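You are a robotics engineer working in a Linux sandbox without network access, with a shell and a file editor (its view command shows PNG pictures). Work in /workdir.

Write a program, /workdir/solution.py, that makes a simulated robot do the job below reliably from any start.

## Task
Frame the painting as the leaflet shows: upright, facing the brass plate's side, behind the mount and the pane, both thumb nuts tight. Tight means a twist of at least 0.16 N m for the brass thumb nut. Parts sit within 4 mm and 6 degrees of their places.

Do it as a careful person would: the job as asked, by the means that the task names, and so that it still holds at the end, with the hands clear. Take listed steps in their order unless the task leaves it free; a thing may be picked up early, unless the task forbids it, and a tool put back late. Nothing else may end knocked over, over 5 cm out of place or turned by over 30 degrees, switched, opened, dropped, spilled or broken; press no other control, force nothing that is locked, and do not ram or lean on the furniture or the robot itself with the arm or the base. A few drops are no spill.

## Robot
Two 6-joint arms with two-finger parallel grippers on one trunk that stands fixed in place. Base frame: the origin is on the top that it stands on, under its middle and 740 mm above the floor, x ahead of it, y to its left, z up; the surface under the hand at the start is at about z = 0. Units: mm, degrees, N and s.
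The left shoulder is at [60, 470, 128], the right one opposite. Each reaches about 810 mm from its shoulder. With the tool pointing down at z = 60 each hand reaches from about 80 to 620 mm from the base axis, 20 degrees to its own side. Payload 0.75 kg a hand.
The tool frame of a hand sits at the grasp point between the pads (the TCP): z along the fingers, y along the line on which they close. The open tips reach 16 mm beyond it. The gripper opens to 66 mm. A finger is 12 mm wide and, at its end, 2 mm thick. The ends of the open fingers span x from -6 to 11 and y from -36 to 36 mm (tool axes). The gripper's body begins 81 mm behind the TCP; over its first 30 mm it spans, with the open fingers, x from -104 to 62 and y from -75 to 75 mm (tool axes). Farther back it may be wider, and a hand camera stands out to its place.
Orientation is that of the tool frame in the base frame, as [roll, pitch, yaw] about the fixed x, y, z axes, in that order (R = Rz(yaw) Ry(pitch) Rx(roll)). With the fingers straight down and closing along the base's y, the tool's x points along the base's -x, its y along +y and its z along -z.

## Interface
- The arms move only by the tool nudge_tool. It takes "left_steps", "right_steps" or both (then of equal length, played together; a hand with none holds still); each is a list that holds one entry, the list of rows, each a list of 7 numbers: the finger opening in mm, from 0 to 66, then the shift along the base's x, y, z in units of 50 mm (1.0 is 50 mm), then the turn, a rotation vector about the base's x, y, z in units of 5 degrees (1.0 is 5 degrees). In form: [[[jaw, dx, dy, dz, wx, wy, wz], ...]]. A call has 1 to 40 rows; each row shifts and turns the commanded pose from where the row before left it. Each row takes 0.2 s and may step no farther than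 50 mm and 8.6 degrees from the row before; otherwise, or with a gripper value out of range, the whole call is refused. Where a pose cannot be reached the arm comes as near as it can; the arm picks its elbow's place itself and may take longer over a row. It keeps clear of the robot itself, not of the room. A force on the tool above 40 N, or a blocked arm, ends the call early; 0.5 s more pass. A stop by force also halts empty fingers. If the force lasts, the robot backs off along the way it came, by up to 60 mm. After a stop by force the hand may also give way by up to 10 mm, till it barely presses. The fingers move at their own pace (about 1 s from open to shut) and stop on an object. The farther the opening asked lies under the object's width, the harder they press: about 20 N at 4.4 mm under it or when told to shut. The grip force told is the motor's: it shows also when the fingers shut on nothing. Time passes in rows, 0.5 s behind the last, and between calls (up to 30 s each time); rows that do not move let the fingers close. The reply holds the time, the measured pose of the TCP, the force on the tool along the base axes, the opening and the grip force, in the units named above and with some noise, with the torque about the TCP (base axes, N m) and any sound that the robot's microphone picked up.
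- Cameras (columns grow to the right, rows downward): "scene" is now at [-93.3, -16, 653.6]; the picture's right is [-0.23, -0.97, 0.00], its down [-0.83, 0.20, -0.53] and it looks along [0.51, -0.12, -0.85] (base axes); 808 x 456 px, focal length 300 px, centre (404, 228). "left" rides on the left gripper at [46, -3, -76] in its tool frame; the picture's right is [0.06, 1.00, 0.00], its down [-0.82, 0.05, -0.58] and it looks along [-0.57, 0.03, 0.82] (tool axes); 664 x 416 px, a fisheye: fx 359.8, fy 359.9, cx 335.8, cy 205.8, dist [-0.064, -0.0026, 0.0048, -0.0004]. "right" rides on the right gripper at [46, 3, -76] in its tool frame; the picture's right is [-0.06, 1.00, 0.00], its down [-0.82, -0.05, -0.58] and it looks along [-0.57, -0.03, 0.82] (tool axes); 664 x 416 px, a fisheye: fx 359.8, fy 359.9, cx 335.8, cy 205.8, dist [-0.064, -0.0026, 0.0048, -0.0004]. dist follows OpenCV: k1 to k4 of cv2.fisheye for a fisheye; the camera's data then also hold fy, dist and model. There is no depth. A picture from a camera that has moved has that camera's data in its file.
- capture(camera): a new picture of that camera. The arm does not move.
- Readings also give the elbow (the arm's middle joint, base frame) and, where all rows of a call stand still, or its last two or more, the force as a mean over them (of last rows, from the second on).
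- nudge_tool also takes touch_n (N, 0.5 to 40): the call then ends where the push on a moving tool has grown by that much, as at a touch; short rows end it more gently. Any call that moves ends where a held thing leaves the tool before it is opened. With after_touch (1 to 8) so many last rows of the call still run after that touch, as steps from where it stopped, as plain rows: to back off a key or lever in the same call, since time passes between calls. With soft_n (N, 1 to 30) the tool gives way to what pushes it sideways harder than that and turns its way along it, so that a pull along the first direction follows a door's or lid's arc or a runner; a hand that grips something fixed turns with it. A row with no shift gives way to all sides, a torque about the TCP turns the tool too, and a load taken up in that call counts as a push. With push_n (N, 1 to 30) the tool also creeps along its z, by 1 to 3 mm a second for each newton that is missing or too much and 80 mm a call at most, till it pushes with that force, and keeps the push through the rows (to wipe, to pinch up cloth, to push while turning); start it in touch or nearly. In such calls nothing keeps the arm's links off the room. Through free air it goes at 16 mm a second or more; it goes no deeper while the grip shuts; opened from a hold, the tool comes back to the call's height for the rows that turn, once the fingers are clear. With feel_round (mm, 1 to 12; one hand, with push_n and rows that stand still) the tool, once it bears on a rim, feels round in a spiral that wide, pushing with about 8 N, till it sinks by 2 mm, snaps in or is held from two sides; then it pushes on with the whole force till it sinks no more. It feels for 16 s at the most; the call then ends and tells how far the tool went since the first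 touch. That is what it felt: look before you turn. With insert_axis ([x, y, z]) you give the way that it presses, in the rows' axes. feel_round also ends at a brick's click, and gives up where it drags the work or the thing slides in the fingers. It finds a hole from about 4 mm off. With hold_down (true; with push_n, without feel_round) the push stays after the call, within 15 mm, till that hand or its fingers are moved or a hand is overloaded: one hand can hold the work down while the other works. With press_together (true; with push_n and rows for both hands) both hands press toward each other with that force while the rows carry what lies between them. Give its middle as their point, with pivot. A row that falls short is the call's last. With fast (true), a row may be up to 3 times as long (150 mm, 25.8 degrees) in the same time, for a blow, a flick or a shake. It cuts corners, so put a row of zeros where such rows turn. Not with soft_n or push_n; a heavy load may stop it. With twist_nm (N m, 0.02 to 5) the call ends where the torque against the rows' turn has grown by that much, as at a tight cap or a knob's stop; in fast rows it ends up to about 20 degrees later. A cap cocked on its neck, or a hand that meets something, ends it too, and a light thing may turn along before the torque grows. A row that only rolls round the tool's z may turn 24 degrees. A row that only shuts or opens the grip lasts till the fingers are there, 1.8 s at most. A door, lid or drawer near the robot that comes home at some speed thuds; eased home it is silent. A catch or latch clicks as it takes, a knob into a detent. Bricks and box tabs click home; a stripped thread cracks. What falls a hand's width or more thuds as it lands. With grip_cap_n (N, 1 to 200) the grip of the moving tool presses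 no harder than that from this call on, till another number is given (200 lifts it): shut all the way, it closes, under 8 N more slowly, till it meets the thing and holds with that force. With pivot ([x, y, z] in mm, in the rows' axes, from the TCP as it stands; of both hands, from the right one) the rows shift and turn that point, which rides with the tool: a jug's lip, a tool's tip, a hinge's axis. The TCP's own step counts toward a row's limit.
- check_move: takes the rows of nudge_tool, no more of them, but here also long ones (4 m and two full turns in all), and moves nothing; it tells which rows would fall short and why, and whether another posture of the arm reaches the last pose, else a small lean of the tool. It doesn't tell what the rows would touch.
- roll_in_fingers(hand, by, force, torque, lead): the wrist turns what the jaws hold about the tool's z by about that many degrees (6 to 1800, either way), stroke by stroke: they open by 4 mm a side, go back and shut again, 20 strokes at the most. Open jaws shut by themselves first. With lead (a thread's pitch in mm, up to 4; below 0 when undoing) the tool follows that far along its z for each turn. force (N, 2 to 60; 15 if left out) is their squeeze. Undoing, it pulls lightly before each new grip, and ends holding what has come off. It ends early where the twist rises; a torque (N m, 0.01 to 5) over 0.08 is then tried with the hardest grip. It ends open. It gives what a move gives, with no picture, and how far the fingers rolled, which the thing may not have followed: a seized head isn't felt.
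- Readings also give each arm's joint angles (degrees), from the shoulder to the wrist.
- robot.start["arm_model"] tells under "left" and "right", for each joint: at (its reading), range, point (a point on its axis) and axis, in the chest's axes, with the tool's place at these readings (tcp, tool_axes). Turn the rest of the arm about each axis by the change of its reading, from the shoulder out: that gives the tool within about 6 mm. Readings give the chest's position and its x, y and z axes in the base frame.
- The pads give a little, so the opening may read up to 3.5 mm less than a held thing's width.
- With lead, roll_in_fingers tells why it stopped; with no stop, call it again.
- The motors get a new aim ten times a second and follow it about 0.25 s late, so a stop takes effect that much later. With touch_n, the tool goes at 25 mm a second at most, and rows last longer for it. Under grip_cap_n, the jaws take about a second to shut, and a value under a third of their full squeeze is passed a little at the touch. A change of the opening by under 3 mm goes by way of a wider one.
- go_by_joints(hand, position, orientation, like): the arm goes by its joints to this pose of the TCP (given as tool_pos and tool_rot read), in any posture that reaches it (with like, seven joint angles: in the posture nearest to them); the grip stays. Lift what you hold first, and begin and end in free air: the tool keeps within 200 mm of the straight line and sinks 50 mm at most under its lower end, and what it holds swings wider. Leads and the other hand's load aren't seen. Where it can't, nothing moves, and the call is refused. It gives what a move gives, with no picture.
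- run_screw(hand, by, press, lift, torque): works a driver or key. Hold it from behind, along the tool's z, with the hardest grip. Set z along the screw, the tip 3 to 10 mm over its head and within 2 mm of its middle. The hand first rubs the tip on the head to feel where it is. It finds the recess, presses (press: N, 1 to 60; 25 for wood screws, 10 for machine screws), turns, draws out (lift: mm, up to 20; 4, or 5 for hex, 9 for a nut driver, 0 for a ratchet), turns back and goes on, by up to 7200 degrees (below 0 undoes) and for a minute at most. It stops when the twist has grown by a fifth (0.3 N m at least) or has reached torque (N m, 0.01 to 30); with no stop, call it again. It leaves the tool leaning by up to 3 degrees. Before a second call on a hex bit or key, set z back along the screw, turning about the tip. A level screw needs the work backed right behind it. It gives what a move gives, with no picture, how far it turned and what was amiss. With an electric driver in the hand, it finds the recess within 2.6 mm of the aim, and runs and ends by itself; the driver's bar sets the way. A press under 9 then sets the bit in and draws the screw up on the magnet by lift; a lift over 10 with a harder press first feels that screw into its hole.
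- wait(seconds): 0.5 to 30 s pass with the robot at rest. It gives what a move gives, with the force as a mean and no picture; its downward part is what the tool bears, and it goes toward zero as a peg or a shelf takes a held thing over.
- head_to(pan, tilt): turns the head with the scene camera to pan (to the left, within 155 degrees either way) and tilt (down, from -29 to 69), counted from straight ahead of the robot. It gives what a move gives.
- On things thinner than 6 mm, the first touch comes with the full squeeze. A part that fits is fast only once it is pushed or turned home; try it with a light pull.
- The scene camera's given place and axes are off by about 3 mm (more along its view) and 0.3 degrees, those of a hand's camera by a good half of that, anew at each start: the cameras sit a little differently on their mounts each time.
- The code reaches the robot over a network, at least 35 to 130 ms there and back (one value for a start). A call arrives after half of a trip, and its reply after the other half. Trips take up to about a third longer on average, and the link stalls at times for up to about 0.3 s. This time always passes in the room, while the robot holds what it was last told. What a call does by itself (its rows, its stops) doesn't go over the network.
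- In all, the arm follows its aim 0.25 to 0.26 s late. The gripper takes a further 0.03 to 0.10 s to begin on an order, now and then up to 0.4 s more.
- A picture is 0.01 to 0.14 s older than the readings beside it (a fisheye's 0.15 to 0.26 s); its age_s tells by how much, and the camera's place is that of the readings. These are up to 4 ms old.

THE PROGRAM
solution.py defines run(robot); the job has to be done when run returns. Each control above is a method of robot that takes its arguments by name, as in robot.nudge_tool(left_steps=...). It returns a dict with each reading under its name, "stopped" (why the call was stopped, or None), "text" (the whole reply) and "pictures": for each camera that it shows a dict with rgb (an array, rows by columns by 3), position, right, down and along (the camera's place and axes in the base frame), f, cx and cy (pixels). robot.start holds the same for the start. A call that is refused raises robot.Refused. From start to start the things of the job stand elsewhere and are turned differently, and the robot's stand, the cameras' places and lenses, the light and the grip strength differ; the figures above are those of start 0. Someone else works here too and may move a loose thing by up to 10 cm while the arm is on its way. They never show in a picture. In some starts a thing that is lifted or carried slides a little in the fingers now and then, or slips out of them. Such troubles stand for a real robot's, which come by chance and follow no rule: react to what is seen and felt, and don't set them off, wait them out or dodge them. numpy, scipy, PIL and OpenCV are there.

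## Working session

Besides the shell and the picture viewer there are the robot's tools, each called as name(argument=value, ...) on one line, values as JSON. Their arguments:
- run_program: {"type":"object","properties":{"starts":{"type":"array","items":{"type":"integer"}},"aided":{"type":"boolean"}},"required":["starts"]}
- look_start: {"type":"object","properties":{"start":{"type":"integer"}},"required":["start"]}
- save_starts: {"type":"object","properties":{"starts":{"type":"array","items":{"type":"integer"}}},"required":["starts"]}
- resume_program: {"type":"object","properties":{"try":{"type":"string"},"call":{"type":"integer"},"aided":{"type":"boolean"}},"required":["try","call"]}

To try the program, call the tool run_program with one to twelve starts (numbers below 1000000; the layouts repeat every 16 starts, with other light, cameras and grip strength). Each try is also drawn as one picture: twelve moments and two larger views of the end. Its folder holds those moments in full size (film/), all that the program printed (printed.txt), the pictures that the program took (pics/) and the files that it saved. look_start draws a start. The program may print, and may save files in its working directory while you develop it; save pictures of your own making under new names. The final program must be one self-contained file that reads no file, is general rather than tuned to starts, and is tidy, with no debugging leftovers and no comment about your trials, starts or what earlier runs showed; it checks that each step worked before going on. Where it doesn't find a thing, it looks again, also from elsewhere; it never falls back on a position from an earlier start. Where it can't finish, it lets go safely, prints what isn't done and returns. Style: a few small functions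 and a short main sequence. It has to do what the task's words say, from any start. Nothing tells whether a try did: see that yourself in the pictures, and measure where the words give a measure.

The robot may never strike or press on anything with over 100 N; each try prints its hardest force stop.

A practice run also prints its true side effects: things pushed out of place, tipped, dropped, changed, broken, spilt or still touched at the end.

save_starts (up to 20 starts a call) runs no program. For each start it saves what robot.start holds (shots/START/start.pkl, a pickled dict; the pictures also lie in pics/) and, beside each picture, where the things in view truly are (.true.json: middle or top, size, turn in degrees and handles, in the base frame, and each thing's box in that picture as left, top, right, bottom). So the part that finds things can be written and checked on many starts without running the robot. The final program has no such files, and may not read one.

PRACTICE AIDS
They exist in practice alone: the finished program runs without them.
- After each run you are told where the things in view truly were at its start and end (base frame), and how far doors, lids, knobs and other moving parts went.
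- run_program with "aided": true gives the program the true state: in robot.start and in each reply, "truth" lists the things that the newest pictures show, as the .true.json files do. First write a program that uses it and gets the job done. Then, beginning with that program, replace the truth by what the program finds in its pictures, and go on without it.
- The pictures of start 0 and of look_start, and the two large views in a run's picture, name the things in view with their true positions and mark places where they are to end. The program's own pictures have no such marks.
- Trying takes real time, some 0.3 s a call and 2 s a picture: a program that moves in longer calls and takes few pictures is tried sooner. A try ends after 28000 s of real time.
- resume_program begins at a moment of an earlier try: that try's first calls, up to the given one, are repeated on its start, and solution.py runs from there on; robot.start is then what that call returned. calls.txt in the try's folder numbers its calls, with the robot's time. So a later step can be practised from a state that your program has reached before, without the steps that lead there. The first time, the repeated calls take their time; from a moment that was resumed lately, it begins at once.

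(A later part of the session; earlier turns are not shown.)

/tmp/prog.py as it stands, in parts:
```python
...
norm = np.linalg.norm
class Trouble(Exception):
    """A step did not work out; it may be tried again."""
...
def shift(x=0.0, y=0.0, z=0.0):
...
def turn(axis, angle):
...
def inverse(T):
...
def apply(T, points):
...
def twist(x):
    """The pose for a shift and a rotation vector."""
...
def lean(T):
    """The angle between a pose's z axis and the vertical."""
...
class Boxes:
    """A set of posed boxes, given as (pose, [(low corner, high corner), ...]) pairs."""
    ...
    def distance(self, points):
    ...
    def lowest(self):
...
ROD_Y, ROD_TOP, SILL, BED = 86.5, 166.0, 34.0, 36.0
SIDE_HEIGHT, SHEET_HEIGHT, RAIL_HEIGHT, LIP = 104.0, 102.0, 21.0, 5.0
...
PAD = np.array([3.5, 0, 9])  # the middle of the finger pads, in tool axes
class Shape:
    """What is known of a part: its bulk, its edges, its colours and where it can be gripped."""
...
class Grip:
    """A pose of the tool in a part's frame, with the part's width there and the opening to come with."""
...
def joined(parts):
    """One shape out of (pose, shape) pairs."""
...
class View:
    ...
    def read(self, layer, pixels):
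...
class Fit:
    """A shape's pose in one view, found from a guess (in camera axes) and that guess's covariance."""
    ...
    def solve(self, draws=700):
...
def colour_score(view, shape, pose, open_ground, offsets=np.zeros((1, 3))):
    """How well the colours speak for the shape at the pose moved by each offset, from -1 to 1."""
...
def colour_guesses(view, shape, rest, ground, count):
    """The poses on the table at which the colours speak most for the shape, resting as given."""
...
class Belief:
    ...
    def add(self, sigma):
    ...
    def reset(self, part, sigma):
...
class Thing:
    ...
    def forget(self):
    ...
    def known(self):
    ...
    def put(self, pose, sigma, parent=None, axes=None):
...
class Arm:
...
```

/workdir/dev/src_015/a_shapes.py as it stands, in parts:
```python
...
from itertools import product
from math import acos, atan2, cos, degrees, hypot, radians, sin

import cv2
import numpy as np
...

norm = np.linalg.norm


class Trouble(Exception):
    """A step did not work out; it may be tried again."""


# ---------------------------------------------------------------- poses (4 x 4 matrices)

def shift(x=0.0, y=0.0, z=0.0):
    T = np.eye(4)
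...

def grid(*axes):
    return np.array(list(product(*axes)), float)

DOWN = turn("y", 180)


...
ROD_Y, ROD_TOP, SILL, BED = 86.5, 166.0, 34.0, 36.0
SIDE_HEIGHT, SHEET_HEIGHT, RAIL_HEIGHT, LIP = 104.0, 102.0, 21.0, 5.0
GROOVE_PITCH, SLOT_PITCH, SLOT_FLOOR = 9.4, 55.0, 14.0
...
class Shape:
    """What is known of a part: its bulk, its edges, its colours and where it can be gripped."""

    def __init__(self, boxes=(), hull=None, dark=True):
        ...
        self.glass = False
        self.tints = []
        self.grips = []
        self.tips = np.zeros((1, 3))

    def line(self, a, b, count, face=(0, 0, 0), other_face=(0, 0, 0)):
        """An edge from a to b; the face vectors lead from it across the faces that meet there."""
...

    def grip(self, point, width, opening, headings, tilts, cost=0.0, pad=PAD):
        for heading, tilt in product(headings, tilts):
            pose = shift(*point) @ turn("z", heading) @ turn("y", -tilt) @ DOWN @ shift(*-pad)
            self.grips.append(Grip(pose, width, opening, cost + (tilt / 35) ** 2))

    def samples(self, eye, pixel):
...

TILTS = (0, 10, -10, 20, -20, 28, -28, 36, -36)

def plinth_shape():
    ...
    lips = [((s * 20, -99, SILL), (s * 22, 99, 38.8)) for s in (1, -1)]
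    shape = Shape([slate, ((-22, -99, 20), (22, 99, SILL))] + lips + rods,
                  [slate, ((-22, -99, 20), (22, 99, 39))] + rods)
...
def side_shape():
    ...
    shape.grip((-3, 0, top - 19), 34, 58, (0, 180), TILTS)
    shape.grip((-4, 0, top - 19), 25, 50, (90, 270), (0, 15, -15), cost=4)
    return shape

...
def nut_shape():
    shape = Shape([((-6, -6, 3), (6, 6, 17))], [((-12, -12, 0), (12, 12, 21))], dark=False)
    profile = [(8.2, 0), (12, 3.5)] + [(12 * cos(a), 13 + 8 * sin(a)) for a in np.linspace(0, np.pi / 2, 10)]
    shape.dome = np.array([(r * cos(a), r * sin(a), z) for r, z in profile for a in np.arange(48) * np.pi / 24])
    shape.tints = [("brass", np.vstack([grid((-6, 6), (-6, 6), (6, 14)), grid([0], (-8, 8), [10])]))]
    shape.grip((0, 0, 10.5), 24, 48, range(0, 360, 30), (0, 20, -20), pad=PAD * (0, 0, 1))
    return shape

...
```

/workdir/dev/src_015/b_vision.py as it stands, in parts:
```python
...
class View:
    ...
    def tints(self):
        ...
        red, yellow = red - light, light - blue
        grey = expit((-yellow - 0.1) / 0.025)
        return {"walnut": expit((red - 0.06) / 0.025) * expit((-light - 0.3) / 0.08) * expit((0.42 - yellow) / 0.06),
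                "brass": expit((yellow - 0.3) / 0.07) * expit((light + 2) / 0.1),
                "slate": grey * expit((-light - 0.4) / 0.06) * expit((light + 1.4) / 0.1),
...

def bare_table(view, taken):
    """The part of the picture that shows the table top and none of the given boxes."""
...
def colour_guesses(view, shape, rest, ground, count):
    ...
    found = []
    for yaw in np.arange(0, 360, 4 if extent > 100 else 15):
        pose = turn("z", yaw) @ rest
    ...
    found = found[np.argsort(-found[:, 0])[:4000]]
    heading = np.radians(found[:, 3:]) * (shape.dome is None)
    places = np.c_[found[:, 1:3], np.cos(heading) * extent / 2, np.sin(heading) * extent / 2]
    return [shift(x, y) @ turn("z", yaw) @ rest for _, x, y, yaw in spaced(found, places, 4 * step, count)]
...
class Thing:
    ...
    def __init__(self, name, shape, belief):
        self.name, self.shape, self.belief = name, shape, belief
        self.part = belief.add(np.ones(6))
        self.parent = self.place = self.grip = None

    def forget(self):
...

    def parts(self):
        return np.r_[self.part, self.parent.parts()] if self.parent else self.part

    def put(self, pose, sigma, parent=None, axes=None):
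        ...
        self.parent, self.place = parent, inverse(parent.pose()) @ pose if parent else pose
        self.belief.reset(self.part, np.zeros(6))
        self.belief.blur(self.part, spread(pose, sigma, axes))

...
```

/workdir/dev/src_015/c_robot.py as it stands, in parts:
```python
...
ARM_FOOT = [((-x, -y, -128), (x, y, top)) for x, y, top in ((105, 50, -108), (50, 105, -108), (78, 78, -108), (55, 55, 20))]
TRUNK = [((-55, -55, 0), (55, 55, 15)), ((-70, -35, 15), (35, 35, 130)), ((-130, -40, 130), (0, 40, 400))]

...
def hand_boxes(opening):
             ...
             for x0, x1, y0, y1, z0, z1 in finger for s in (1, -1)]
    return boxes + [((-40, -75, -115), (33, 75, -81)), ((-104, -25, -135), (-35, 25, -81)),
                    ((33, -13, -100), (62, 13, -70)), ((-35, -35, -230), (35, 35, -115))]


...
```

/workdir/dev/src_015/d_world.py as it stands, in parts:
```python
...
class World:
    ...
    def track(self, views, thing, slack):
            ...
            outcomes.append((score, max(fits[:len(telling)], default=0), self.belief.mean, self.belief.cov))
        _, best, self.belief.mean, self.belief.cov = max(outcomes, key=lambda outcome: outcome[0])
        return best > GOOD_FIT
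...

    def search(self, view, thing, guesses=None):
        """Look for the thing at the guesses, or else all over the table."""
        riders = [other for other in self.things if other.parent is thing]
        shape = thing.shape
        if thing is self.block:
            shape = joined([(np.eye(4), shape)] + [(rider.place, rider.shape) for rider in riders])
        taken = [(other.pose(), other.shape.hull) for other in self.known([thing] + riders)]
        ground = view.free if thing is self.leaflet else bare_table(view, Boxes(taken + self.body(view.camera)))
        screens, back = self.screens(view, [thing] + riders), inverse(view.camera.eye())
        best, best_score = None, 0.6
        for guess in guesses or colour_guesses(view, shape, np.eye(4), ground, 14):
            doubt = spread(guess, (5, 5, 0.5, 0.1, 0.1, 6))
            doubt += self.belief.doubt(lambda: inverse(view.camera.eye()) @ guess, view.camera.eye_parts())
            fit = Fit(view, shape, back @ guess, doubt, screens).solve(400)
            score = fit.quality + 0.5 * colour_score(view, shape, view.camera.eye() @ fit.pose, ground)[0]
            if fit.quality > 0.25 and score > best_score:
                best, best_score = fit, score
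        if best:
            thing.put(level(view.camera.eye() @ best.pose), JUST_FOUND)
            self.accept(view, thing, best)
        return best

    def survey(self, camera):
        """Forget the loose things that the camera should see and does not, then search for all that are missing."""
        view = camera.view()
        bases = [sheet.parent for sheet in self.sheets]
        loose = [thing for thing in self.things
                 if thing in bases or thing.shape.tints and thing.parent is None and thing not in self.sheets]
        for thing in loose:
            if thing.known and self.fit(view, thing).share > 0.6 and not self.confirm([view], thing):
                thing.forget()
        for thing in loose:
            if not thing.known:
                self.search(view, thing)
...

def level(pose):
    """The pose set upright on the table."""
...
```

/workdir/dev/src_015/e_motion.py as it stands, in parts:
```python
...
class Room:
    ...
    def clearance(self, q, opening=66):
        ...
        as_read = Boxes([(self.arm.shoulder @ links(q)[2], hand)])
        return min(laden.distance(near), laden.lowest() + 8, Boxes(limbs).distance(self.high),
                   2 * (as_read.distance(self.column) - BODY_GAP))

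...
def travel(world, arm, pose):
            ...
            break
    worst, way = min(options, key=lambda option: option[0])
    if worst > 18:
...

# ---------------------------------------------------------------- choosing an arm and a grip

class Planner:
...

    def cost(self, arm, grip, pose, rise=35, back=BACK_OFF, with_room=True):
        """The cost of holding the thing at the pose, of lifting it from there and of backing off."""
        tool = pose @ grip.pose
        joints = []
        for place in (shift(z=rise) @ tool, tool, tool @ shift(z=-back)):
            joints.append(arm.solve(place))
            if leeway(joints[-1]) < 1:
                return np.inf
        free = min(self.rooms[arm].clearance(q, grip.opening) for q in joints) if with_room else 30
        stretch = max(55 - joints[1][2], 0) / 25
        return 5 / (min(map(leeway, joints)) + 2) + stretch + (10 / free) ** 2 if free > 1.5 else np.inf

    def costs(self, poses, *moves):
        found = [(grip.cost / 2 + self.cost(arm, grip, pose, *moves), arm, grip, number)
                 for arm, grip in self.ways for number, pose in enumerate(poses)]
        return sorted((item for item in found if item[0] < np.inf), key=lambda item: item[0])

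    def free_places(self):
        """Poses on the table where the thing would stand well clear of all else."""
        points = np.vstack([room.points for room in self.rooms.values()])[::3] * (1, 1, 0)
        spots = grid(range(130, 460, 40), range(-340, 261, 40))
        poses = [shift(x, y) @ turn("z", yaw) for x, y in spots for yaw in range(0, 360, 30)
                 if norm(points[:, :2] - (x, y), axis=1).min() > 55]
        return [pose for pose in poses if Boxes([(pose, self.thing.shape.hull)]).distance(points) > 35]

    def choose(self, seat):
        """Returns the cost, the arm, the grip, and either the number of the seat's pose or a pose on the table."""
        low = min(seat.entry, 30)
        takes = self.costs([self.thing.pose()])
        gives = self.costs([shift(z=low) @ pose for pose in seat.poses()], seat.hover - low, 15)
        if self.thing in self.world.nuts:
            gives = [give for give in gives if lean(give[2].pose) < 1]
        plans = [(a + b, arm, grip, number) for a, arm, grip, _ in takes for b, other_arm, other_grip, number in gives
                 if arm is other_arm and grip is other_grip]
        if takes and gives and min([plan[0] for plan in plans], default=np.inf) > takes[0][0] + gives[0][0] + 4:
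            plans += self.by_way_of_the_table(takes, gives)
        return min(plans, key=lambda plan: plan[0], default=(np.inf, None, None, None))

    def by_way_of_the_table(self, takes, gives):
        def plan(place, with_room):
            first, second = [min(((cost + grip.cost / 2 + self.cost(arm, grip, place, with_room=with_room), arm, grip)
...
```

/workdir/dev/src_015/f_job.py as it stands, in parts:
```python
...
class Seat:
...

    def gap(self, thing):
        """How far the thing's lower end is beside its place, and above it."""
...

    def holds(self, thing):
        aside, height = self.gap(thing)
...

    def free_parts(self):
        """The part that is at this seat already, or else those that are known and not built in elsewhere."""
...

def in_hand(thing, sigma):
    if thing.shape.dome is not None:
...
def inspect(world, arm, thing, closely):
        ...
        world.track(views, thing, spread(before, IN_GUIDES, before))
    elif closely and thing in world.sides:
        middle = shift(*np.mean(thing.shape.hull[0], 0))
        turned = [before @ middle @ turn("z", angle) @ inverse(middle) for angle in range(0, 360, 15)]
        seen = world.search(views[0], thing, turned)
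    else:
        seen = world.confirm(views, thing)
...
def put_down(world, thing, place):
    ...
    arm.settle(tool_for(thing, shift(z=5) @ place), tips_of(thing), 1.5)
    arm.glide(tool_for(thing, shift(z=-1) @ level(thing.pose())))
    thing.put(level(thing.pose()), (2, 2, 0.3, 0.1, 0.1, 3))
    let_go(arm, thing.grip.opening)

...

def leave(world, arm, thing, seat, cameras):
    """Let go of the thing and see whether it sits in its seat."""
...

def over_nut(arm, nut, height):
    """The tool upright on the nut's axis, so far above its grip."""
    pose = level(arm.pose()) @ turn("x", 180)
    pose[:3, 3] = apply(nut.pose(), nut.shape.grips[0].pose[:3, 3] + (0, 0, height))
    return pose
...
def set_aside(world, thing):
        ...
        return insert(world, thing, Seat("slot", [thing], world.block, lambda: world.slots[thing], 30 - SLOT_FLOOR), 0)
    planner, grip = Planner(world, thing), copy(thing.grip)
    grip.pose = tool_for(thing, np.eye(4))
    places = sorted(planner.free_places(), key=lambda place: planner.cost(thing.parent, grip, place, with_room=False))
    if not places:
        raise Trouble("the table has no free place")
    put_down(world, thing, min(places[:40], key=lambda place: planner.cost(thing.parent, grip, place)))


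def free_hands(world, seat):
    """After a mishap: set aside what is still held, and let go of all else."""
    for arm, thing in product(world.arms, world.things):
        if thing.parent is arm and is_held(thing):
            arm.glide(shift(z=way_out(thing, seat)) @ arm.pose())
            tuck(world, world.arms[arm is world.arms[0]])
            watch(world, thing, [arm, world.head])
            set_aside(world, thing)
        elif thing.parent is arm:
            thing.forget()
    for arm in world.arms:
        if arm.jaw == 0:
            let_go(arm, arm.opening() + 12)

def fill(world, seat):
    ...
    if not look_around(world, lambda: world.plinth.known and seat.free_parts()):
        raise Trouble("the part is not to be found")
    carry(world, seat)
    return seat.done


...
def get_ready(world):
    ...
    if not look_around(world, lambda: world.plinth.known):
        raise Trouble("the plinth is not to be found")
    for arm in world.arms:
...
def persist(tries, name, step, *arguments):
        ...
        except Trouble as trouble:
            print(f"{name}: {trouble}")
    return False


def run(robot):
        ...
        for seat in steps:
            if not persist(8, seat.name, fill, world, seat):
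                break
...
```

View /workdir/pics/a.png

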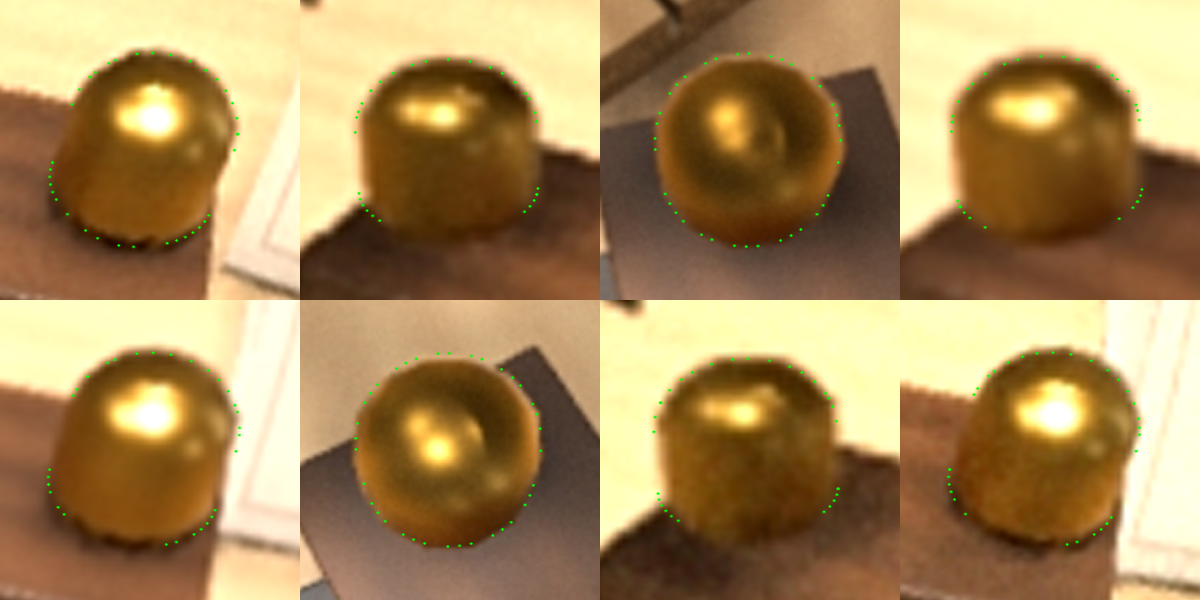

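```bash
cd /workdir/dev && grep -n "confirm\|TROUBLE" ../runs/014_start19/trace.txt | awk -F: '$2+0>318' | cut -c1-100 | head -12; cat > t_x.py <<'E'
from off import *
ims=[]
R=Run('014_start13'); w,v=R.view(49); ims.append(draw(w,v,[],2,np.array([380,200,712,408]),1.3))
R=Run('014_start19'); w,v=R.view(352); ims.append(draw(w,v,w.nuts[:2] if all(n.known for n in w.nuts) else [],1,None,1.3))
i=[c for c in R.caps if c>321][0]; w,v=R.view(i); ims.append(draw(w,v,[],2,np.array([200,248,532,456]),1.3))
mont(ims,'../pics/a.png',2)
E
python3 t_x.py
```

```text
850:321 TROUBLE the right arm was stopped in row 30 (right hand): the held thing left the tool; the 
864:327    confirm True leaflet 0.96
871:329    confirm True leaflet 0.96
878:331    confirm True leaflet 0.96
885:333    confirm True leaflet 0.95
928:352    confirm False thumb nut -0.66
931:352 TROUBLE the thumb nut is not where it was
941:356    confirm True leaflet 0.95
948:358    confirm True leaflet 0.96
955:360    confirm True leaflet 0.96
962:362    confirm True leaflet 0.95
1005:381    confirm False thumb nut -0.61
```

View /workdir/pics/a.png

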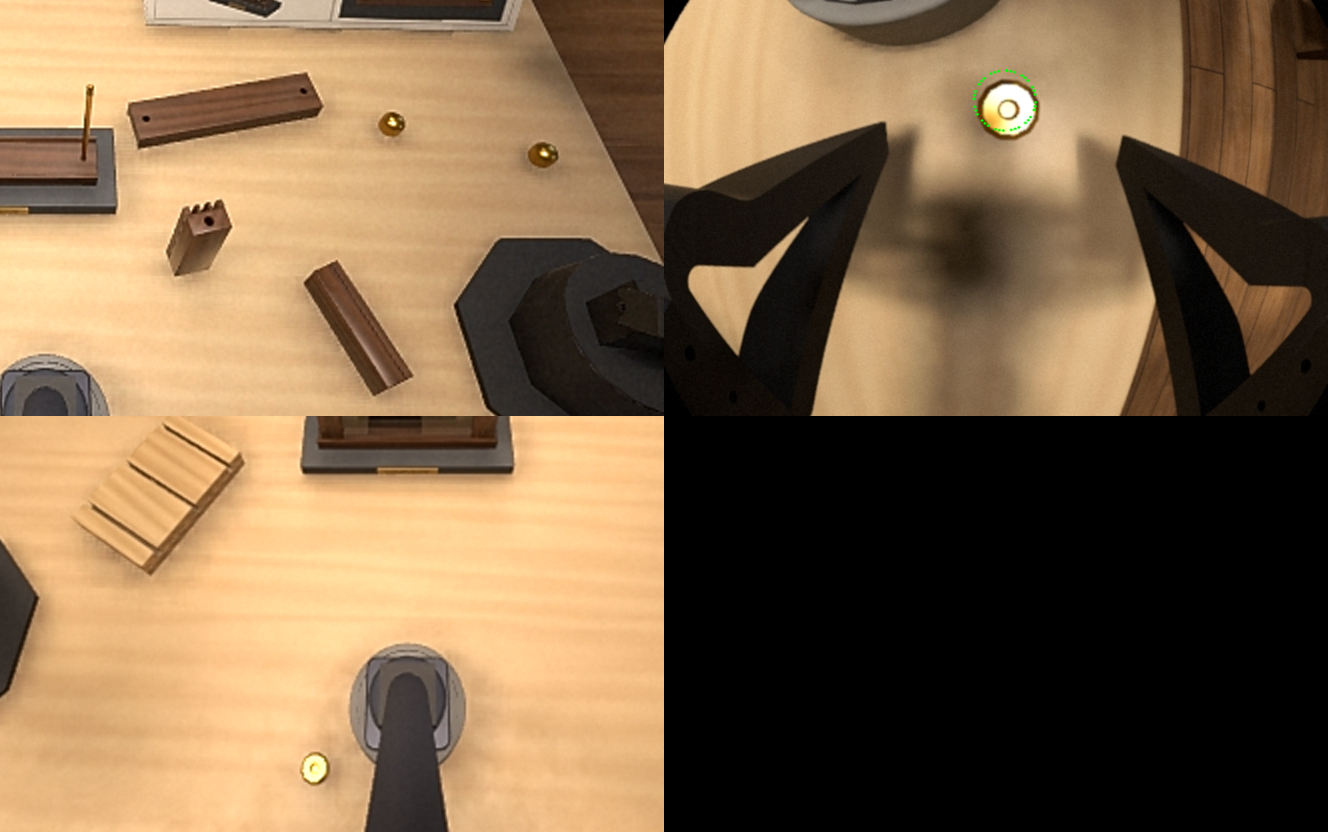

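```bash
cd /workdir/dev && cat > t_sag.py <<'E'
from off import *
X=[];Y=[];G=[]
for n,d in enumerate(sorted(glob.glob('/workdir/runs/01[34]_*'))):
    L=pickle.load(open(d+'/log.pkl','rb'))
    for e in L:
        if e[1]!='nudge_tool' or e[3]['stopped']: continue
        k=int('right_steps' in e[2]); rows=e[2][('left','right')[k]+'_steps'][0]
        if len(rows)<8 or len(rows)==40 or rows[-1][0]<20 or e[0]>300: continue
        c,q=e[4][k]
        r=np.array(rows[-3]); T=links(c)[2]; P=T.copy(); P[:3,3]-=r[1:4]*50; P[:3,:3]=twist(np.r_[0,0,0,-r[4:]*5])[:3,:3]@T[:3,:3]
        dq=c-joints_for(P)
        def h(q,p): return apply(links(q)[2],p)[2]-(apply(links(q)[2],(0,0,-HAND))[2])
        tz=np.array([-(h(q+np.eye(6)[j]*.01,(0,0,-HAND+1))-h(q,(0,0,-HAND+1)))/radians(.01) for j in range(6)])
        tx=np.array([-(h(q+np.eye(6)[j]*.01,(1,0,-HAND))-h(q,(1,0,-HAND)))/radians(.01) for j in range(6)])
        X.append((tz,tx,np.sign(dq)*(abs(dq)>.3),np.r_[0,Arm.load(q),0,0,0])); Y.append(q-c); G.append(2*n+k)
X=np.array(X);Y=np.array(Y);G=np.array(G); print(len(Y))
for j in range(1,6):
    m=X[:,2,j]!=0
    A=np.c_[X[m,:,j], (X[m,2,j]*X[m,3,j])]
    A2=np.c_[A,np.eye(G.max()+1)[G[m]]]
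    for a in (A,A2):
        s=np.linalg.lstsq(a,Y[m,j],rcond=None)[0]; print(j,s[:5].round(2),'res',(Y[m,j]-a@s).std().round(2),'range tz',X[m,0,j].min().round(2),X[m,0,j].max().round(2))
E
python3 t_sag.py
```

```text
912
1 [ 0.06 -0.07 -0.33  1.08 -0.69] res 0.2 range tz -0.46 0.57
1 [-0.01 -0.02 -0.34  1.05 -0.68] res 0.18 range tz -0.46 0.57
2 [ 0.38  0.01  0.09  0.43 -0.57] res 0.26 range tz -0.46 0.57
2 [ 0.25 -0.01  4.46  4.75 -5.  ] res 0.22 range tz -0.46 0.57
3 [-6.2   0.94 -1.76  0.    0.  ] res 0.32 range tz -0.38 0.39
3 [-0.01  0.05 -0.13 -0.   -0.  ] res 0.0 range tz -0.38 0.39
4 [ 0.02  0.04 -0.23  0.    0.  ] res 0.26 range tz -0.46 0.55
4 [ 0.24 -0.   -0.26  0.   -0.  ] res 0.22 range tz -0.46 0.55
5 [ 0.    0.03 -0.28  0.    0.  ] res 0.33 range tz -0.0 -0.0
5 [-0.   -5.37 -0.12 -0.    0.  ] res 0.15 range tz -0.0 -0.0
```

```bash
cd /workdir/dev && sed -i 's/r=np.array(rows\[-3\])/r=[x for x in np.array(rows) if abs(x[1:]).max()>1e-3]\n        if not r: continue\n        r=r[-1]/; s/(abs(dq)>.3)/(abs(dq)>.05)/; s/len(rows)<8/len(rows)<6/' t_sag.py && python3 t_sag.py
```

```text
918
1 [ 0.08 -0.04 -0.39  1.11 -0.57] res 0.26 range tz -0.47 0.73
1 [ 0.11 -0.02 -0.39  1.1  -0.58] res 0.23 range tz -0.47 0.73
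2 [ 0.21 -0.01 -0.19  0.36 -0.21] res 0.31 range tz -0.47 0.73
2 [ 0.19 -0.02 -0.42  0.12  0.03] res 0.29 range tz -0.47 0.73
3 [ 0.38 -0.07 -0.11  0.    0.  ] res 0.21 range tz -0.59 0.52
3 [ 0.39 -0.08 -0.1  -0.   -0.  ] res 0.19 range tz -0.59 0.52
4 [ 0.14 -0.01 -0.21  0.    0.  ] res 0.26 range tz -0.47 0.69
4 [ 0.18 -0.03 -0.21  0.   -0.  ] res 0.24 range tz -0.47 0.69
5 [ 0.    0.16 -0.16  0.    0.  ] res 0.33 range tz -0.0 -0.0
5 [ 0.    0.16 -0.16  0.   -0.  ] res 0.31 range tz -0.0 -0.0
```

```bash
cd /workdir/dev && cat > e1.py <<'E'
from ed import *
# ---- shapes
sub('a','''class Trouble(Exception):
    """A step did not work out; it may be tried again."""
''','''class Trouble(Exception):
    """A step did not work out; it may be tried again."""


class Missing(Trouble):
    """A thing is nowhere to be seen, so that trying again is of no use."""
''')
sub('a','''def grid(*axes):''','''def is_upright(T):
    return T[2, 2] > 0.7


def level(T):
    """The pose set upright on the table."""
    return shift(*T[:2, 3]) @ turn("z", degrees(atan2(T[1, 0], T[0, 0])))


def grid(*axes):''')
sub('a','''DOWN = turn("y", 180)
''','''def rings(profile, count):
    """Points round the z axis, one ring for each radius and height."""
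    angles = np.arange(count) * 2 * np.pi / count
    return np.array([[(radius * cos(a), radius * sin(a), z) for a in angles] for radius, z in profile])


DOWN = turn("y", 180)
''')
sub('a','''    """What is known of a part: its bulk, its edges, its colours and where it can be gripped."""''',
'''    """What is known of a part: its bulk, its edges, its colours, how it can rest and where it can be gripped."""''')
sub('a','''        self.tints = []
        self.grips = []
''','''        self.tints = []
        self.bores = []
        self.grips = []
        self.rests = [np.eye(4)]
''')
sub('a','''    def grip(self, point, width, opening, headings, tilts, cost=0.0, pad=PAD):
        for heading, tilt in product(headings, tilts):
            pose = shift(*point) @ turn("z", heading) @ turn("y", -tilt) @ DOWN @ shift(*-pad)
            self.grips.append(Grip(pose, width, opening, cost + (tilt / 35) ** 2))
''','''    def grip(self, point, width, opening, headings, tilts, cost=0.0):
        for heading, tilt in product(headings, sorted({s * tilt % 360 for tilt in tilts for s in (1, -1)})):
            pose = shift(*point) @ turn("z", heading) @ turn("y", -tilt) @ DOWN @ shift(*-PAD)
            self.grips.append(Grip(pose, width, opening, cost))

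    def may_fall(self, *attitudes):
        """Besides upright it may rest in these attitudes; each rest has its middle over the origin."""
        middle, size = np.mean(self.hull[0], 0), np.ptp(self.hull[0], axis=0)
        self.rests = [shift(z=abs(T[2, :3]) @ size / 2) @ T @ shift(*-middle) for T in (np.eye(4), *attitudes)]

    def resting(self, pose):
        """The spot on the table and the rest that together come nearest to the pose."""
        rest = max(self.rests, key=lambda rest: rest[2, :3] @ pose[2, :3])
        return level(pose @ inverse(rest)), rest

    def headings(self, rest, step):
        """The turns about the vertical that make a difference in the rest."""
        return [0] if self.dome is not None and lean(rest) < 45 else range(0, 360, step)
''')
sub('a','TILTS = (0, 10, -10, 20, -20, 28, -28, 36, -36)','TILTS = (0, 10, 20, 28, 36)')
sub('a','''    shape = Shape([slate, ((-22, -99, 20), (22, 99, SILL))] + lips + rods,''',
'''    shape = Shape([slate, ((-22, -99, 20), (22, 99, SILL)), ((-13, -78, SILL), (13, 78, 38.5))] + lips + rods,''')
sub('a','''    shape.grip((-4, 0, top - 19), 25, 50, (90, 270), (0, 15, -15), cost=4)
''','''    shape.grip((-4, 0, top - 19), 25, 50, (90, 270), (0, 15), cost=4)
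    shape.grip((-4, 0, top - 32), 34, 58, (0, 180), (55, 65, 75, 90, 110), cost=2)
    shape.grip((-4, 0, top - 32), 25, 50, (90, 270), (55, 65, 75, 90, 110), cost=2)
    shape.bores = [(shift(z=top), 3.9)]
    shape.may_fall(*(turn(axis, angle) for axis in "xy" for angle in (90, -90)))
''')
sub('a','''    shape.dome = np.array([(r * cos(a), r * sin(a), z) for r, z in profile for a in np.arange(48) * np.pi / 24])
''','''    shape.dome = np.vstack(rings(profile, 48))
''')
sub('a','''    shape.grip((0, 0, 10.5), 24, 48, range(0, 360, 30), (0, 20, -20), pad=PAD * (0, 0, 1))
''','''    shape.grip((0, 0, 9), 24, 48, range(0, 360, 30), (0, 20, 160, 180))
    shape.grip((0, 0, 10), 24, 48, (0, 180), (38, 52, 70, 90, 110, 128, 142), cost=2)
    shape.bores = [(DOWN, 3.4)]
    shape.may_fall(turn("y", 90), DOWN)
''')
# ---- vision
sub('b','''        grey = expit((-yellow - 0.1) / 0.025)
''','''        grey = expit((-yellow - 0.1) / 0.025)
        glare = 0.6 * (self.image[..., 1] > 245) * (light > 0.15)
''')
sub('b','''"brass": expit((yellow - 0.3) / 0.07) * expit((light + 2) / 0.1),''','''"brass": np.maximum(expit((yellow - 0.3) / 0.07) * expit((light + 2) / 0.1), glare),''')
sub('b','''def bare_table(view, taken):''','''def bore_score(view, shape, pose):
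    """How clearly a bore that should be in plain sight shows as a dark ring, from -1 to 1."""
    for mouth, radius in shape.bores:
        eye = (inverse(pose @ mouth) @ view.camera.eye())[:3, 3]
        pixels = view.pixels(apply(pose @ mouth, rings([(k * radius, 0) for k in (*np.arange(4, 13) / 10, 1.7)], 16)))
        if eye[2] > 0.35 * norm(eye) and radius * view.focal[0] > 3 * norm(eye) and view.read(view.free, pixels).all():
            light = np.log(view.read(view.image, pixels).sum(-1) + 20)
            return np.clip((np.percentile(light[-1] - light[:-1].min(0), 15) - 0.1) / 0.1, -1, 1)
    return 0.0


def bare_table(view, taken):''')
sub('b','''    for yaw in np.arange(0, 360, 4 if extent > 100 else 15):''','''    for yaw in shape.headings(rest, 4 if extent > 95 else 15):''')
sub('b','''    heading = np.radians(found[:, 3:]) * (shape.dome is None)
''','''    heading = np.radians(found[:, 3:])
''')
sub('b','''        self.part = belief.add(np.ones(6))
        self.parent = self.place = self.grip = None
''','''        self.part = belief.add(np.ones(6))
        self.parent = self.place = self.grip = self.last_foot = None
''')
sub('b','''        self.belief.reset(self.part, np.zeros(6))
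''','''        self.last_foot = pose[:2, 3]
        self.belief.reset(self.part, np.zeros(6))
''')
# ---- world
block('d','    def search(self','    def survey(self','''    def search(self, view, thing, guesses=None):
        """Look for the thing at the guesses, or else all over the table. One that was seen before may have fallen."""
        riders = [other for other in self.things if other.parent is thing]
        shape = thing.shape
        if thing is self.block:
            shape = joined([(np.eye(4), shape)] + [(rider.place, rider.shape) for rider in riders])
        taken = [(other.pose(), other.shape.hull) for other in self.known([thing] + riders)]
        ground = view.free if thing is self.leaflet else bare_table(view, Boxes(taken + self.body(view.camera)))
        screens, eye = self.screens(view, [thing] + riders), view.camera.eye()
        rests = shape.rests[:1] if thing.last_foot is None else shape.rests
        best, best_score = None, 0.6
        for guess in guesses or [guess for rest in rests for guess in colour_guesses(view, shape, rest, ground, 14)]:
            doubt = spread(guess, (5, 5, 0.5, 0.1, 0.1, 6))
            doubt += self.belief.doubt(lambda: inverse(view.camera.eye()) @ guess, view.camera.eye_parts())
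            fit = Fit(view, shape, inverse(eye) @ guess, doubt, screens).solve(400)
            pose = eye @ fit.pose
            score = (fit.quality + 0.5 * colour_score(view, shape, pose, ground)[0]
                     + 0.2 * bore_score(view, shape, pose) - oddness(thing, pose))
            if fit.quality > 0.25 and score > best_score:
                best, best_score = fit, score
        if best:
            thing.put(np.matmul(*shape.resting(eye @ best.pose)), JUST_FOUND)
            self.accept(view, thing, best)
        return best

    def identify(self, view, thing):
        """From close by, make out which way a side faces or which way up a nut lies."""
        spot, rest = thing.shape.resting(thing.pose())
        rests = thing.shape.rests if thing in self.nuts else [rest]
        guesses = [spot @ turn("z", yaw) @ rest for rest in rests for yaw in thing.shape.headings(rest, 15)]
        return self.search(view, thing, guesses)

''')
block('d','def level(pose):',None,'''def oddness(thing, pose):
    """How much speaks against a pose: things mostly stand, and one that topples keeps its foot where it was."""
    if is_upright(pose):
        return 0.0
    middle = apply(pose, np.mean(thing.shape.hull[0], 0))
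    return 0.1 + 0.002 * (norm(pose[:2, 3] - thing.last_foot) - norm(middle[:2] - thing.last_foot))


''')
# ---- motion
sub('e','''        return min(laden.distance(near), laden.lowest() + 8, Boxes(limbs).distance(self.high),
''','''        return min(laden.distance(near), laden.lowest() + 8, Boxes([(tool, HAND_BODY)]).lowest(),
                   Boxes(limbs).distance(self.high), ''')
sub('e','''Boxes(limbs).distance(self.high),                    2 *''','''Boxes(limbs).distance(self.high), 2 *''')
sub('c','''    return boxes + [((-40, -75, -115), (33, 75, -81)), ((-104, -25, -135), (-35, 25, -81)),
                    ((33, -13, -100), (62, 13, -70)), ((-35, -35, -230), (35, 35, -115))]
''','''    return boxes + HAND_BODY
''')
sub('c','''TRUNK = [''','''HAND_BODY = [((-40, -75, -115), (33, 75, -81)), ((-104, -25, -135), (-35, 25, -81)),
             ((33, -13, -100), (62, 13, -70)), ((-35, -35, -230), (35, 35, -115))]
TRUNK = [''')
sub('e','''# ---------------------------------------------------------------- choosing an arm and a grip
''','''def look_from_above(world, thing):
    """See with the nearer hand how a fallen thing lies."""
    spot = thing.shape.resting(thing.pose())[0][:3, 3]
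    for arm in sorted(world.arms, key=lambda arm: -arm.side * spot[1]):
        if go_and_face(world, arm, spot, product((250, 310), (0, 20), (0, 90, -90))):
            view, = world.look([arm], thing)
            if world.search(view, thing):
                world.identify(view, thing)
            return tuck(world, arm)


# ---------------------------------------------------------------- choosing an arm and a grip
''')
block('e','    def cost(self, arm',None,'''    def cost(self, arm, grip, pose, rise=35, back=BACK_OFF, with_room=True):
        """The cost of holding the thing at the pose, of lifting it from there and of backing off."""
        tool = pose @ grip.pose
        if tool[2, 2] > 0.1 or abs(tool[2, 1]) > 0.2:
            return np.inf
        joints = []
        for place in (shift(z=rise) @ tool, tool, tool @ shift(z=-back)):
            joints.append(arm.solve(place))
            if leeway(joints[-1]) < 1:
                return np.inf
        free = min(self.rooms[arm].clearance(q, grip.opening) for q in joints) if with_room else 30
        strain = 5 / (min(map(leeway, joints)) + 2) + max(55 - joints[1][2], 0) / 25 + (lean(tool) / 50) ** 2
        return grip.cost / 2 + strain + (10 / free) ** 2 if free > 1.5 else np.inf

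    def options(self, poses, *moves):
        """For each way to hold the thing: its cost at the best of the poses, the arm, the grip and that pose's number."""
        found = []
        for arm, grip in self.ways:
            rough = [self.cost(arm, grip, pose, *moves, with_room=False) for pose in poses]
            cost, number = min((self.cost(arm, grip, poses[k], *moves), k) for k in np.argsort(rough)[:12])
            found.append((cost, arm, grip, number))
        return sorted((item for item in found if item[0] < np.inf), key=cheapest)

    def free_places(self, rest, gaps=(35,)):
        """Poses on the table, in the rest, that keep the first of the gaps from all else that some place allows."""
        points = np.vstack([room.points for room in self.rooms.values()])[::3] * (1, 1, 0)
        spots = grid(range(130, 460, 40), range(-340, 261, 40))
        poses = [shift(x, y) @ turn("z", yaw) @ rest for x, y in spots for yaw in range(0, 360, 30)
                 if norm(points[:, :2] - (x, y), axis=1).min() > 55]
        return [pose for pose in poses if Boxes([(pose, self.thing.shape.hull)]).distance(points) > 35]

    def choose(self, seat):
        """Returns the cost, the arm, the grip, and either the number of the seat's pose or a pose on the table."""
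        pose, rests = self.thing.pose(), self.thing.shape.rests
        takes = self.options([pose])
        if is_upright(pose):
            low, most = min(seat.entry, 30), 1 if self.thing in self.world.nuts else 40
            gives = self.options([shift(z=low) @ each for each in seat.poses()], seat.hover - low, 15)
            gives = [give for give in gives if lean(give[2].pose) < most]
        else:  # one grip turns it by a quarter at the most
            places = self.free_places(rests[0] if lean(pose) > 45 else rests[1])[::5]
            gives = [(cost, arm, grip, places[number]) for cost, arm, grip, number in self.options(places)]
        plans = [(a + b, arm, grip, goal) for a, arm, grip, _ in takes for b, other_arm, other_grip, goal in gives
                 if arm is other_arm and grip is other_grip]
        if takes and gives and min(map(cheapest, plans), default=np.inf) > takes[0][0] + gives[0][0] + 4:
            plans += self.by_way_of_the_table(takes, gives)
        return min(plans, key=cheapest, default=(np.inf, None, None, None))

    def by_way_of_the_table(self, takes, gives):
        def plan(place, with_room):
            first, second = [min(((cost + self.cost(arm, grip, place, with_room=with_room), arm, grip)
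                                  for cost, arm, grip, _ in ends), key=cheapest) for ends in (takes[:6], gives[:6])]
            return 2.5 + first[0] + second[0], first[1], first[2], place

        _, rest = self.thing.shape.resting(self.thing.pose())
        rough = sorted((plan(place, False) for place in self.free_places(rest)), key=cheapest)
        return [item for item in (plan(item[3], True) for item in rough[:25]) if item[0] < np.inf]


''')
E
python3 e1.py && cat t_plan.py t_dry.py | head -70
```

```text
from off import *
class Fake:
    Refused=KeyError
    def __init__(s,n): s.start=pickle.load(open(f'/workdir/shots/{n}/start.pkl','rb'))
def setq(w,a,T):
    w.link.reading[a.name+'_tool_pos']=T[:3,3].tolist(); w.link.reading[a.name+'_tool_rot']=Rotation.from_matrix(T[:3,:3]).as_euler('xyz',degrees=True).tolist()
def mk(n):
    w=World(Fake(n))
    for a in w.arms: setq(w,a,a.shoulder@turn('z',5*a.side)@shift(200,0,175)@DOWN)
    for k,T in truth(n):
        t=[t for t in w.things if t.name.split()[-1]==k and (not t.known or t in w.sheets)][0]
        if t not in w.sheets: t.put(T,np.ones(6)*.1)
    return w
if __name__=='__main__':
  for n in map(int,sys.argv[1:]):
    w=mk(n); out=[]; t0=time.time()
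    for seat in seats(w):
      try:
        for _ in range(3):
            loose=[p for p in seat.parts if p.parent is not w.plinth]; up=20*(loose[0] in w.sheets)
            (c,arm,grip,where),t=min(((Planner(w,p).choose(seat),p) for p in loose),key=lambda i:i[0][0])
            if arm is None: raise Trouble('NONE '+seat.name)
            out.append('%s:%s%.0f(%.1f)'%(t.name.split()[-1][:4],arm.name[0],lean(grip.pose),c)+('>%.0f,%.0f'%tuple(where[:2,3]) if np.ndim(where) else ''))
            if np.ndim(where): t.put(where,np.ones(6))
            else: t.put(seat.poses()[where],np.ones(6),w.plinth); break
      except Trouble as e: out.append(str(e))
    print(n,'%.0fs'%(time.time()-t0),*out,flush=True)
# dry run with ideal kinematics and no pictures: catches crashes and path trouble
from t_plan import *
import traceback
def dry(n):
    w=mk(n); S=pickle.load(open(f'/workdir/shots/{n}/start.pkl','rb')); N=[0,0]; worst=[]
    def call(control,**k):
        N[0]+=1
        for a in w.arms:
            if a.name+'_steps' in k:
                rows=np.array(k[a.name+'_steps'][0]); N[1]+=len(rows); assert norm(rows[:,1:4],axis=1).max()<=1 and norm(rows[:,4:],axis=1).max()*5<=(8.6 if rows[:,1:4].any() else 24),rows
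                setq(w,a,a.shoulder@links(a.command)[2]); w.link.reading[a.name+'_gripper_width']=a.jaw or W[0]
        return dict(w.link.reading,stopped='torque' if 'twist_nm' in k else None)
    w.link.call=call; w.look=lambda *a,**k:[0]; w.track=w.confirm=w.search=w.observe=w.survey=lambda *a:True; w.plinth_seen=True; W=[0]
    for a in w.arms: a.lag=lambda q,d:np.zeros(6); a.command=a.joints()
    op=prog.pick
    def pk(world,arm,thing,grip,r): W[0]=grip.width; return op(world,arm,thing,grip,r)
    prog.pick=pk; ow=prog.post_watcher
    def pw(*a): r=ow(*a); worst.append(len(r)); return r
    prog.post_watcher=pw; t0=time.time()
    try:
        for seat in seats(w): seat.holds=lambda t:True; fill(w,seat)
    except Trouble as e: print(seat.name,e,[f.name for f in traceback.extract_tb(e.__traceback__)][2:])
    prog.pick=op; prog.post_watcher=ow
    print(n,N,worst,'%.0fs'%(time.time()-t0),flush=True)
for n in map(int,sys.argv[1:]): dry(n)
```

```bash
cd /workdir/dev && cat > e2.py <<'E'
from ed import *
sub('a','from math import acos, atan2, cos, degrees, hypot, radians, sin\n','from math import acos, atan2, cos, degrees, hypot, radians, sin\nfrom operator import itemgetter\n')
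sub('a','norm = np.linalg.norm\n','norm = np.linalg.norm\nfirst_item = itemgetter(0)\n')
sub('e','cheapest','first_item',True)
sub('e','key=lambda option: option[0]','key=first_item')
sub('d','key=lambda outcome: outcome[0]','key=first_item')
sub('e','''    def free_places(self, rest, gaps=(35,)):
        """Poses on the table, in the rest, that keep the first of the gaps from all else that some place allows."""''','''    def free_places(self, rest):
        """Poses on the table where the thing would rest well clear of all else."""''')
block('f','    def free_parts(self):','def in_hand(','''    def has(self, thing):
        return thing.parent is self.base and self.gap(thing)[0] < 30

    def free_parts(self):
        """The part that is at this seat already, or else the loose ones that stand, or else the fallen ones."""
        known = [part for part in self.parts if part.known]
        loose = [part for part in known if part.parent is not self.base]
        return list(filter(self.has, known)) or [part for part in loose if is_upright(part.pose())] or loose


''')
sub('f','''    elif closely and thing in world.sides:
        middle = shift(*np.mean(thing.shape.hull[0], 0))
        turned = [before @ middle @ turn("z", angle) @ inverse(middle) for angle in range(0, 360, 15)]
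        seen = world.search(views[0], thing, turned)
''','''    elif closely and (thing in world.nuts or thing in world.sides and is_upright(before)):
        seen = world.identify(views[0], thing) or world.search(views[0], thing)
''')
sub('f','''    arm.glide(tool_for(thing, shift(z=-1) @ level(thing.pose())))
    thing.put(level(thing.pose()), (2, 2, 0.3, 0.1, 0.1, 3))
''','''    arm.glide(tool_for(thing, shift(z=-1) @ thing.on_table()))
    thing.put(thing.on_table(), (2, 2, 0.3, 0.1, 0.1, 3))
''')
sub('b','''    def parts(self):
        return np.r_[self.part, self.parent.parts()]''','''    def on_table(self):
        spot, rest = self.shape.resting(self.pose())
        return spot @ rest

    def parts(self):
        return np.r_[self.part, self.parent.parts()]''')
block('f','def leave(','def over_nut(','''def is_seen(world, thing, cameras):
    return world.track(world.look(cameras, thing), thing, spread(thing.pose(), SETTLED))


def leave(world, arm, thing, seat, cameras):
    """Let go of the thing and see whether it sits in its seat."""
    let_go(arm, 7 if thing in world.sheets else thing.grip.opening)
    seat.done = is_seen(world, thing, cameras) and seat.holds(thing)


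def look_again(world, thing, seat):
    """See from both sides whether a part sits in its seat after all, and forget it if it is not there."""
    seen = False
    for arm, other in (world.arms, world.arms[::-1]):
        seen |= is_seen(world, thing, post_watcher(world, arm, seat) + [world.head])
        tuck(world, other)
    seat.done = seen and seat.holds(thing) and thing not in world.nuts
    if not seen:
        thing.forget()


''')
sub('f','''    pose[:3, 3] = apply(nut.pose(), nut.shape.grips[0].pose[:3, 3] + (0, 0, height))''','''    pose[:3, 3] = apply(nut.pose(), (0, 0, NUT_HEIGHT / 2 + PAD[2] + height))''')
sub('f','"""The tool upright on the nut\'s axis, so far above its grip."""','"""The tool upright on the nut\'s axis, with the pads so far above its middle."""')
sub('a','SIDE_HEIGHT, SHEET_HEIGHT, RAIL_HEIGHT, LIP = 104.0, 102.0, 21.0, 5.0','SIDE_HEIGHT, SHEET_HEIGHT, RAIL_HEIGHT, NUT_HEIGHT, LIP = 104.0, 102.0, 21.0, 21.0, 5.0')
sub('a','[((-12, -12, 0), (12, 12, 21))]','[((-12, -12, 0), (12, 12, NUT_HEIGHT))]')
block('f','    planner, grip = Planner(world, thing), copy(thing.grip)','def free_hands','''    planner, grip = Planner(world, thing), copy(thing.grip)
    planner.ways, grip.pose = [(thing.parent, grip)], tool_for(thing, np.eye(4))
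    for rest in thing.shape.rests:
        places = planner.free_places(rest)
        for *_, number in planner.options(places):
            return put_down(world, thing, places[number])
    raise Trouble("the table has no free place")


def lose(world, thing, seat):
    """The thing has left the fingers: expect it in the guides below it, if there are any."""
    poses = [pose for pose in seat.poses() if norm((apply(pose, thing.shape.tips) - thing.tips())[:, :2], axis=1).max() < 5]
    if poses:
        thing.put(poses[0], IN_GUIDES, seat.base)
    elif thing in world.sheets:
        thing.put(world.block.pose() @ world.slots[thing], IN_GUIDES, world.block)
    else:
        thing.forget()


''')
sub('f','''        elif thing.parent is arm:
            thing.forget()
''','''        elif thing.parent is arm:
            lose(world, thing, seat)
''')
sub('f','''        raise Trouble("the part is not to be found")
    carry(world, seat)
    return seat.done
''','''        raise Missing("the part is not to be found")
    for part in seat.free_parts():
        if seat.has(part):
            look_again(world, part, seat)
        elif not is_upright(part.pose()):
            look_from_above(world, part)
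    if seat.free_parts() and not seat.done:
        carry(world, seat)
    return seat.done
''')
sub('f','raise Trouble("the plinth is not to be found")','raise Missing("the plinth is not to be found")')
sub('f','''            print(f"{name}: {trouble}")
''','''            print(f"{name}: {trouble}")
            if isinstance(trouble, Missing):
                break
''')
sub('f','persist(8, seat.name','persist(12, seat.name')
block('f','    def gap(self, thing):','    def holds(','''    def gaps(self, thing):
        """For each of the poses, how far the thing's lower end is beside its place there, and above it."""
        tips = thing.shape.tips
        gaps = [apply(thing.pose(), tips) - apply(pose, tips) for pose in self.poses()]
        return [(norm(gap[:, :2], axis=1).max(), gap[:, 2].max()) for gap in gaps]

    def gap(self, thing):
        return min(self.gaps(thing))

''')
block('f','    poses = [pose for pose in seat.poses() if norm','    elif thing in world.sheets:\n        thing.put(world.block','''    gaps = seat.gaps(thing)
    if min(gaps)[0] < 5:
        thing.put(seat.poses()[gaps.index(min(gaps))], IN_GUIDES, seat.base)
''')
E
python3 e2.py && ./build.sh && (python3 t_plan.py 0 1 2 3 4 5 6 7 & python3 t_plan.py 8 9 10 11 12 13 14 15; wait) | cut -c1-230
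```

```text
1884 solution.py
8 12s side:r10(0.6) side:r28(1.5) pain:l10(0.9) moun:l10(1.5) pane:l10(1.2) rail:r10(1.2) nut:r0(2.2) nut:r0(8.4)>130,20 nut:l0(2.1)
0 14s side:r10(0.8) side:r0(3.4)>167,22 side:l10(0.5) pain:l10(0.8) moun:l10(1.5) pane:l10(1.2) rail:r20(1.9) nut:r0(2.4) nut:r0(7.2)>130,-20 nut:l0(2.2)
9 12s side:r10(0.6) side:r28(1.5) pain:l10(0.9) moun:l10(1.6) pane:l10(1.3) rail:r10(1.2) nut:r0(2.2) nut:r20(9.0)>130,60 nut:l0(2.1)
1 23s side:r20(1.1) side:l10(0.7) pain:l0(0.7) moun:l0(1.3) pane:l0(1.1) rail:l0(1.0) nut:r0(7.9)>130,-20 nut:l0(2.9) nut:r0(7.1)>130,20 nut:l0(2.1)
10 21s side:l28(1.1) side:l28(2.3) pain:l0(0.7) moun:l0(1.3) pane:l0(1.1) rail:l10(1.6) nut:r0(7.8)>130,-20 nut:l0(2.9) nut:r0(7.1)>130,-20 nut:l0(2.1)
2 10s side:r10(0.6) side:r28(1.3) pain:l28(2.4) moun:l28(3.1) pane:l28(2.0) rail:r0(1.0) nut:r0(2.2) nut:r0(7.5)>130,-20 nut:l0(2.4)
11 10s side:r0(0.8) side:r28(1.2) pain:l28(2.4) moun:l28(3.1) pane:l28(2.0) rail:r0(1.0) nut:r0(2.1) nut:r0(7.5)>130,-20 nut:l0(2.4)
3 12s side:r10(0.6) side:r28(1.4) pain:l10(0.9) moun:l10(1.5) pane:l10(1.2) rail:r10(1.2) nut:r0(2.2) nut:r20(9.0)>130,60 nut:l0(2.1)
12 10s side:r10(0.5) side:r28(1.4) pain:l10(0.9) moun:l10(1.6) pane:l10(1.3) rail:r10(1.2) nut:r0(2.2) nut:r0(7.2)>130,-20 nut:l0(2.2)
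13 11s side:r10(0.6) side:r36(3.5) pain:l0(0.7) moun:l0(1.3) pane:l0(1.1) rail:r10(1.5) nut:r0(2.2) nut:r0(7.2)>130,-20 nut:l0(2.1)
4 24s side:l28(1.9) side:r0(3.3)>170,-16 side:l10(0.5) pain:l0(0.7) moun:l0(1.3) pane:l0(1.1) rail:r36(2.4) nut:r0(7.9)>130,-20 nut:l0(2.9) nut:r0(7.2)>130,-20 nut:l0(2.1)
14 14s side:r0(0.6) side:r0(3.4)>173,22 side:l10(0.6) pain:l10(0.9) moun:l10(1.6) pane:l10(1.3) rail:r10(1.2) nut:r0(2.1) nut:r20(9.0)>130,60 nut:l0(2.1)
15 10s side:r10(0.6) side:r28(1.4) pain:l10(0.9) moun:l10(1.6) pane:l10(1.3) rail:r10(1.2) nut:r0(2.2) nut:r0(7.3)>130,20 nut:l0(2.1)
5 22s side:l20(1.0) side:l10(0.6) pain:l0(0.7) moun:l0(1.3) pane:l0(1.1) rail:r36(2.5) nut:r0(7.8)>130,-20 nut:l0(2.9) nut:r0(7.1)>130,-20 nut:l0(2.1)
6 11s side:l10(0.6) side:l10(0.6) pain:l0(0.6) moun:l0(1.2) pane:l0(1.0) rail:r28(2.3) nut:r0(2.9) nut:r0(7.2)>130,20 nut:l0(2.1)
7 21s side:l20(1.0) side:l10(1.4) pain:l0(0.7) moun:l0(1.3) pane:l0(1.1) rail:r36(2.5) nut:r0(7.8)>130,-20 nut:l0(2.9) nut:r0(7.1)>130,-20 nut:l0(2.1)
```

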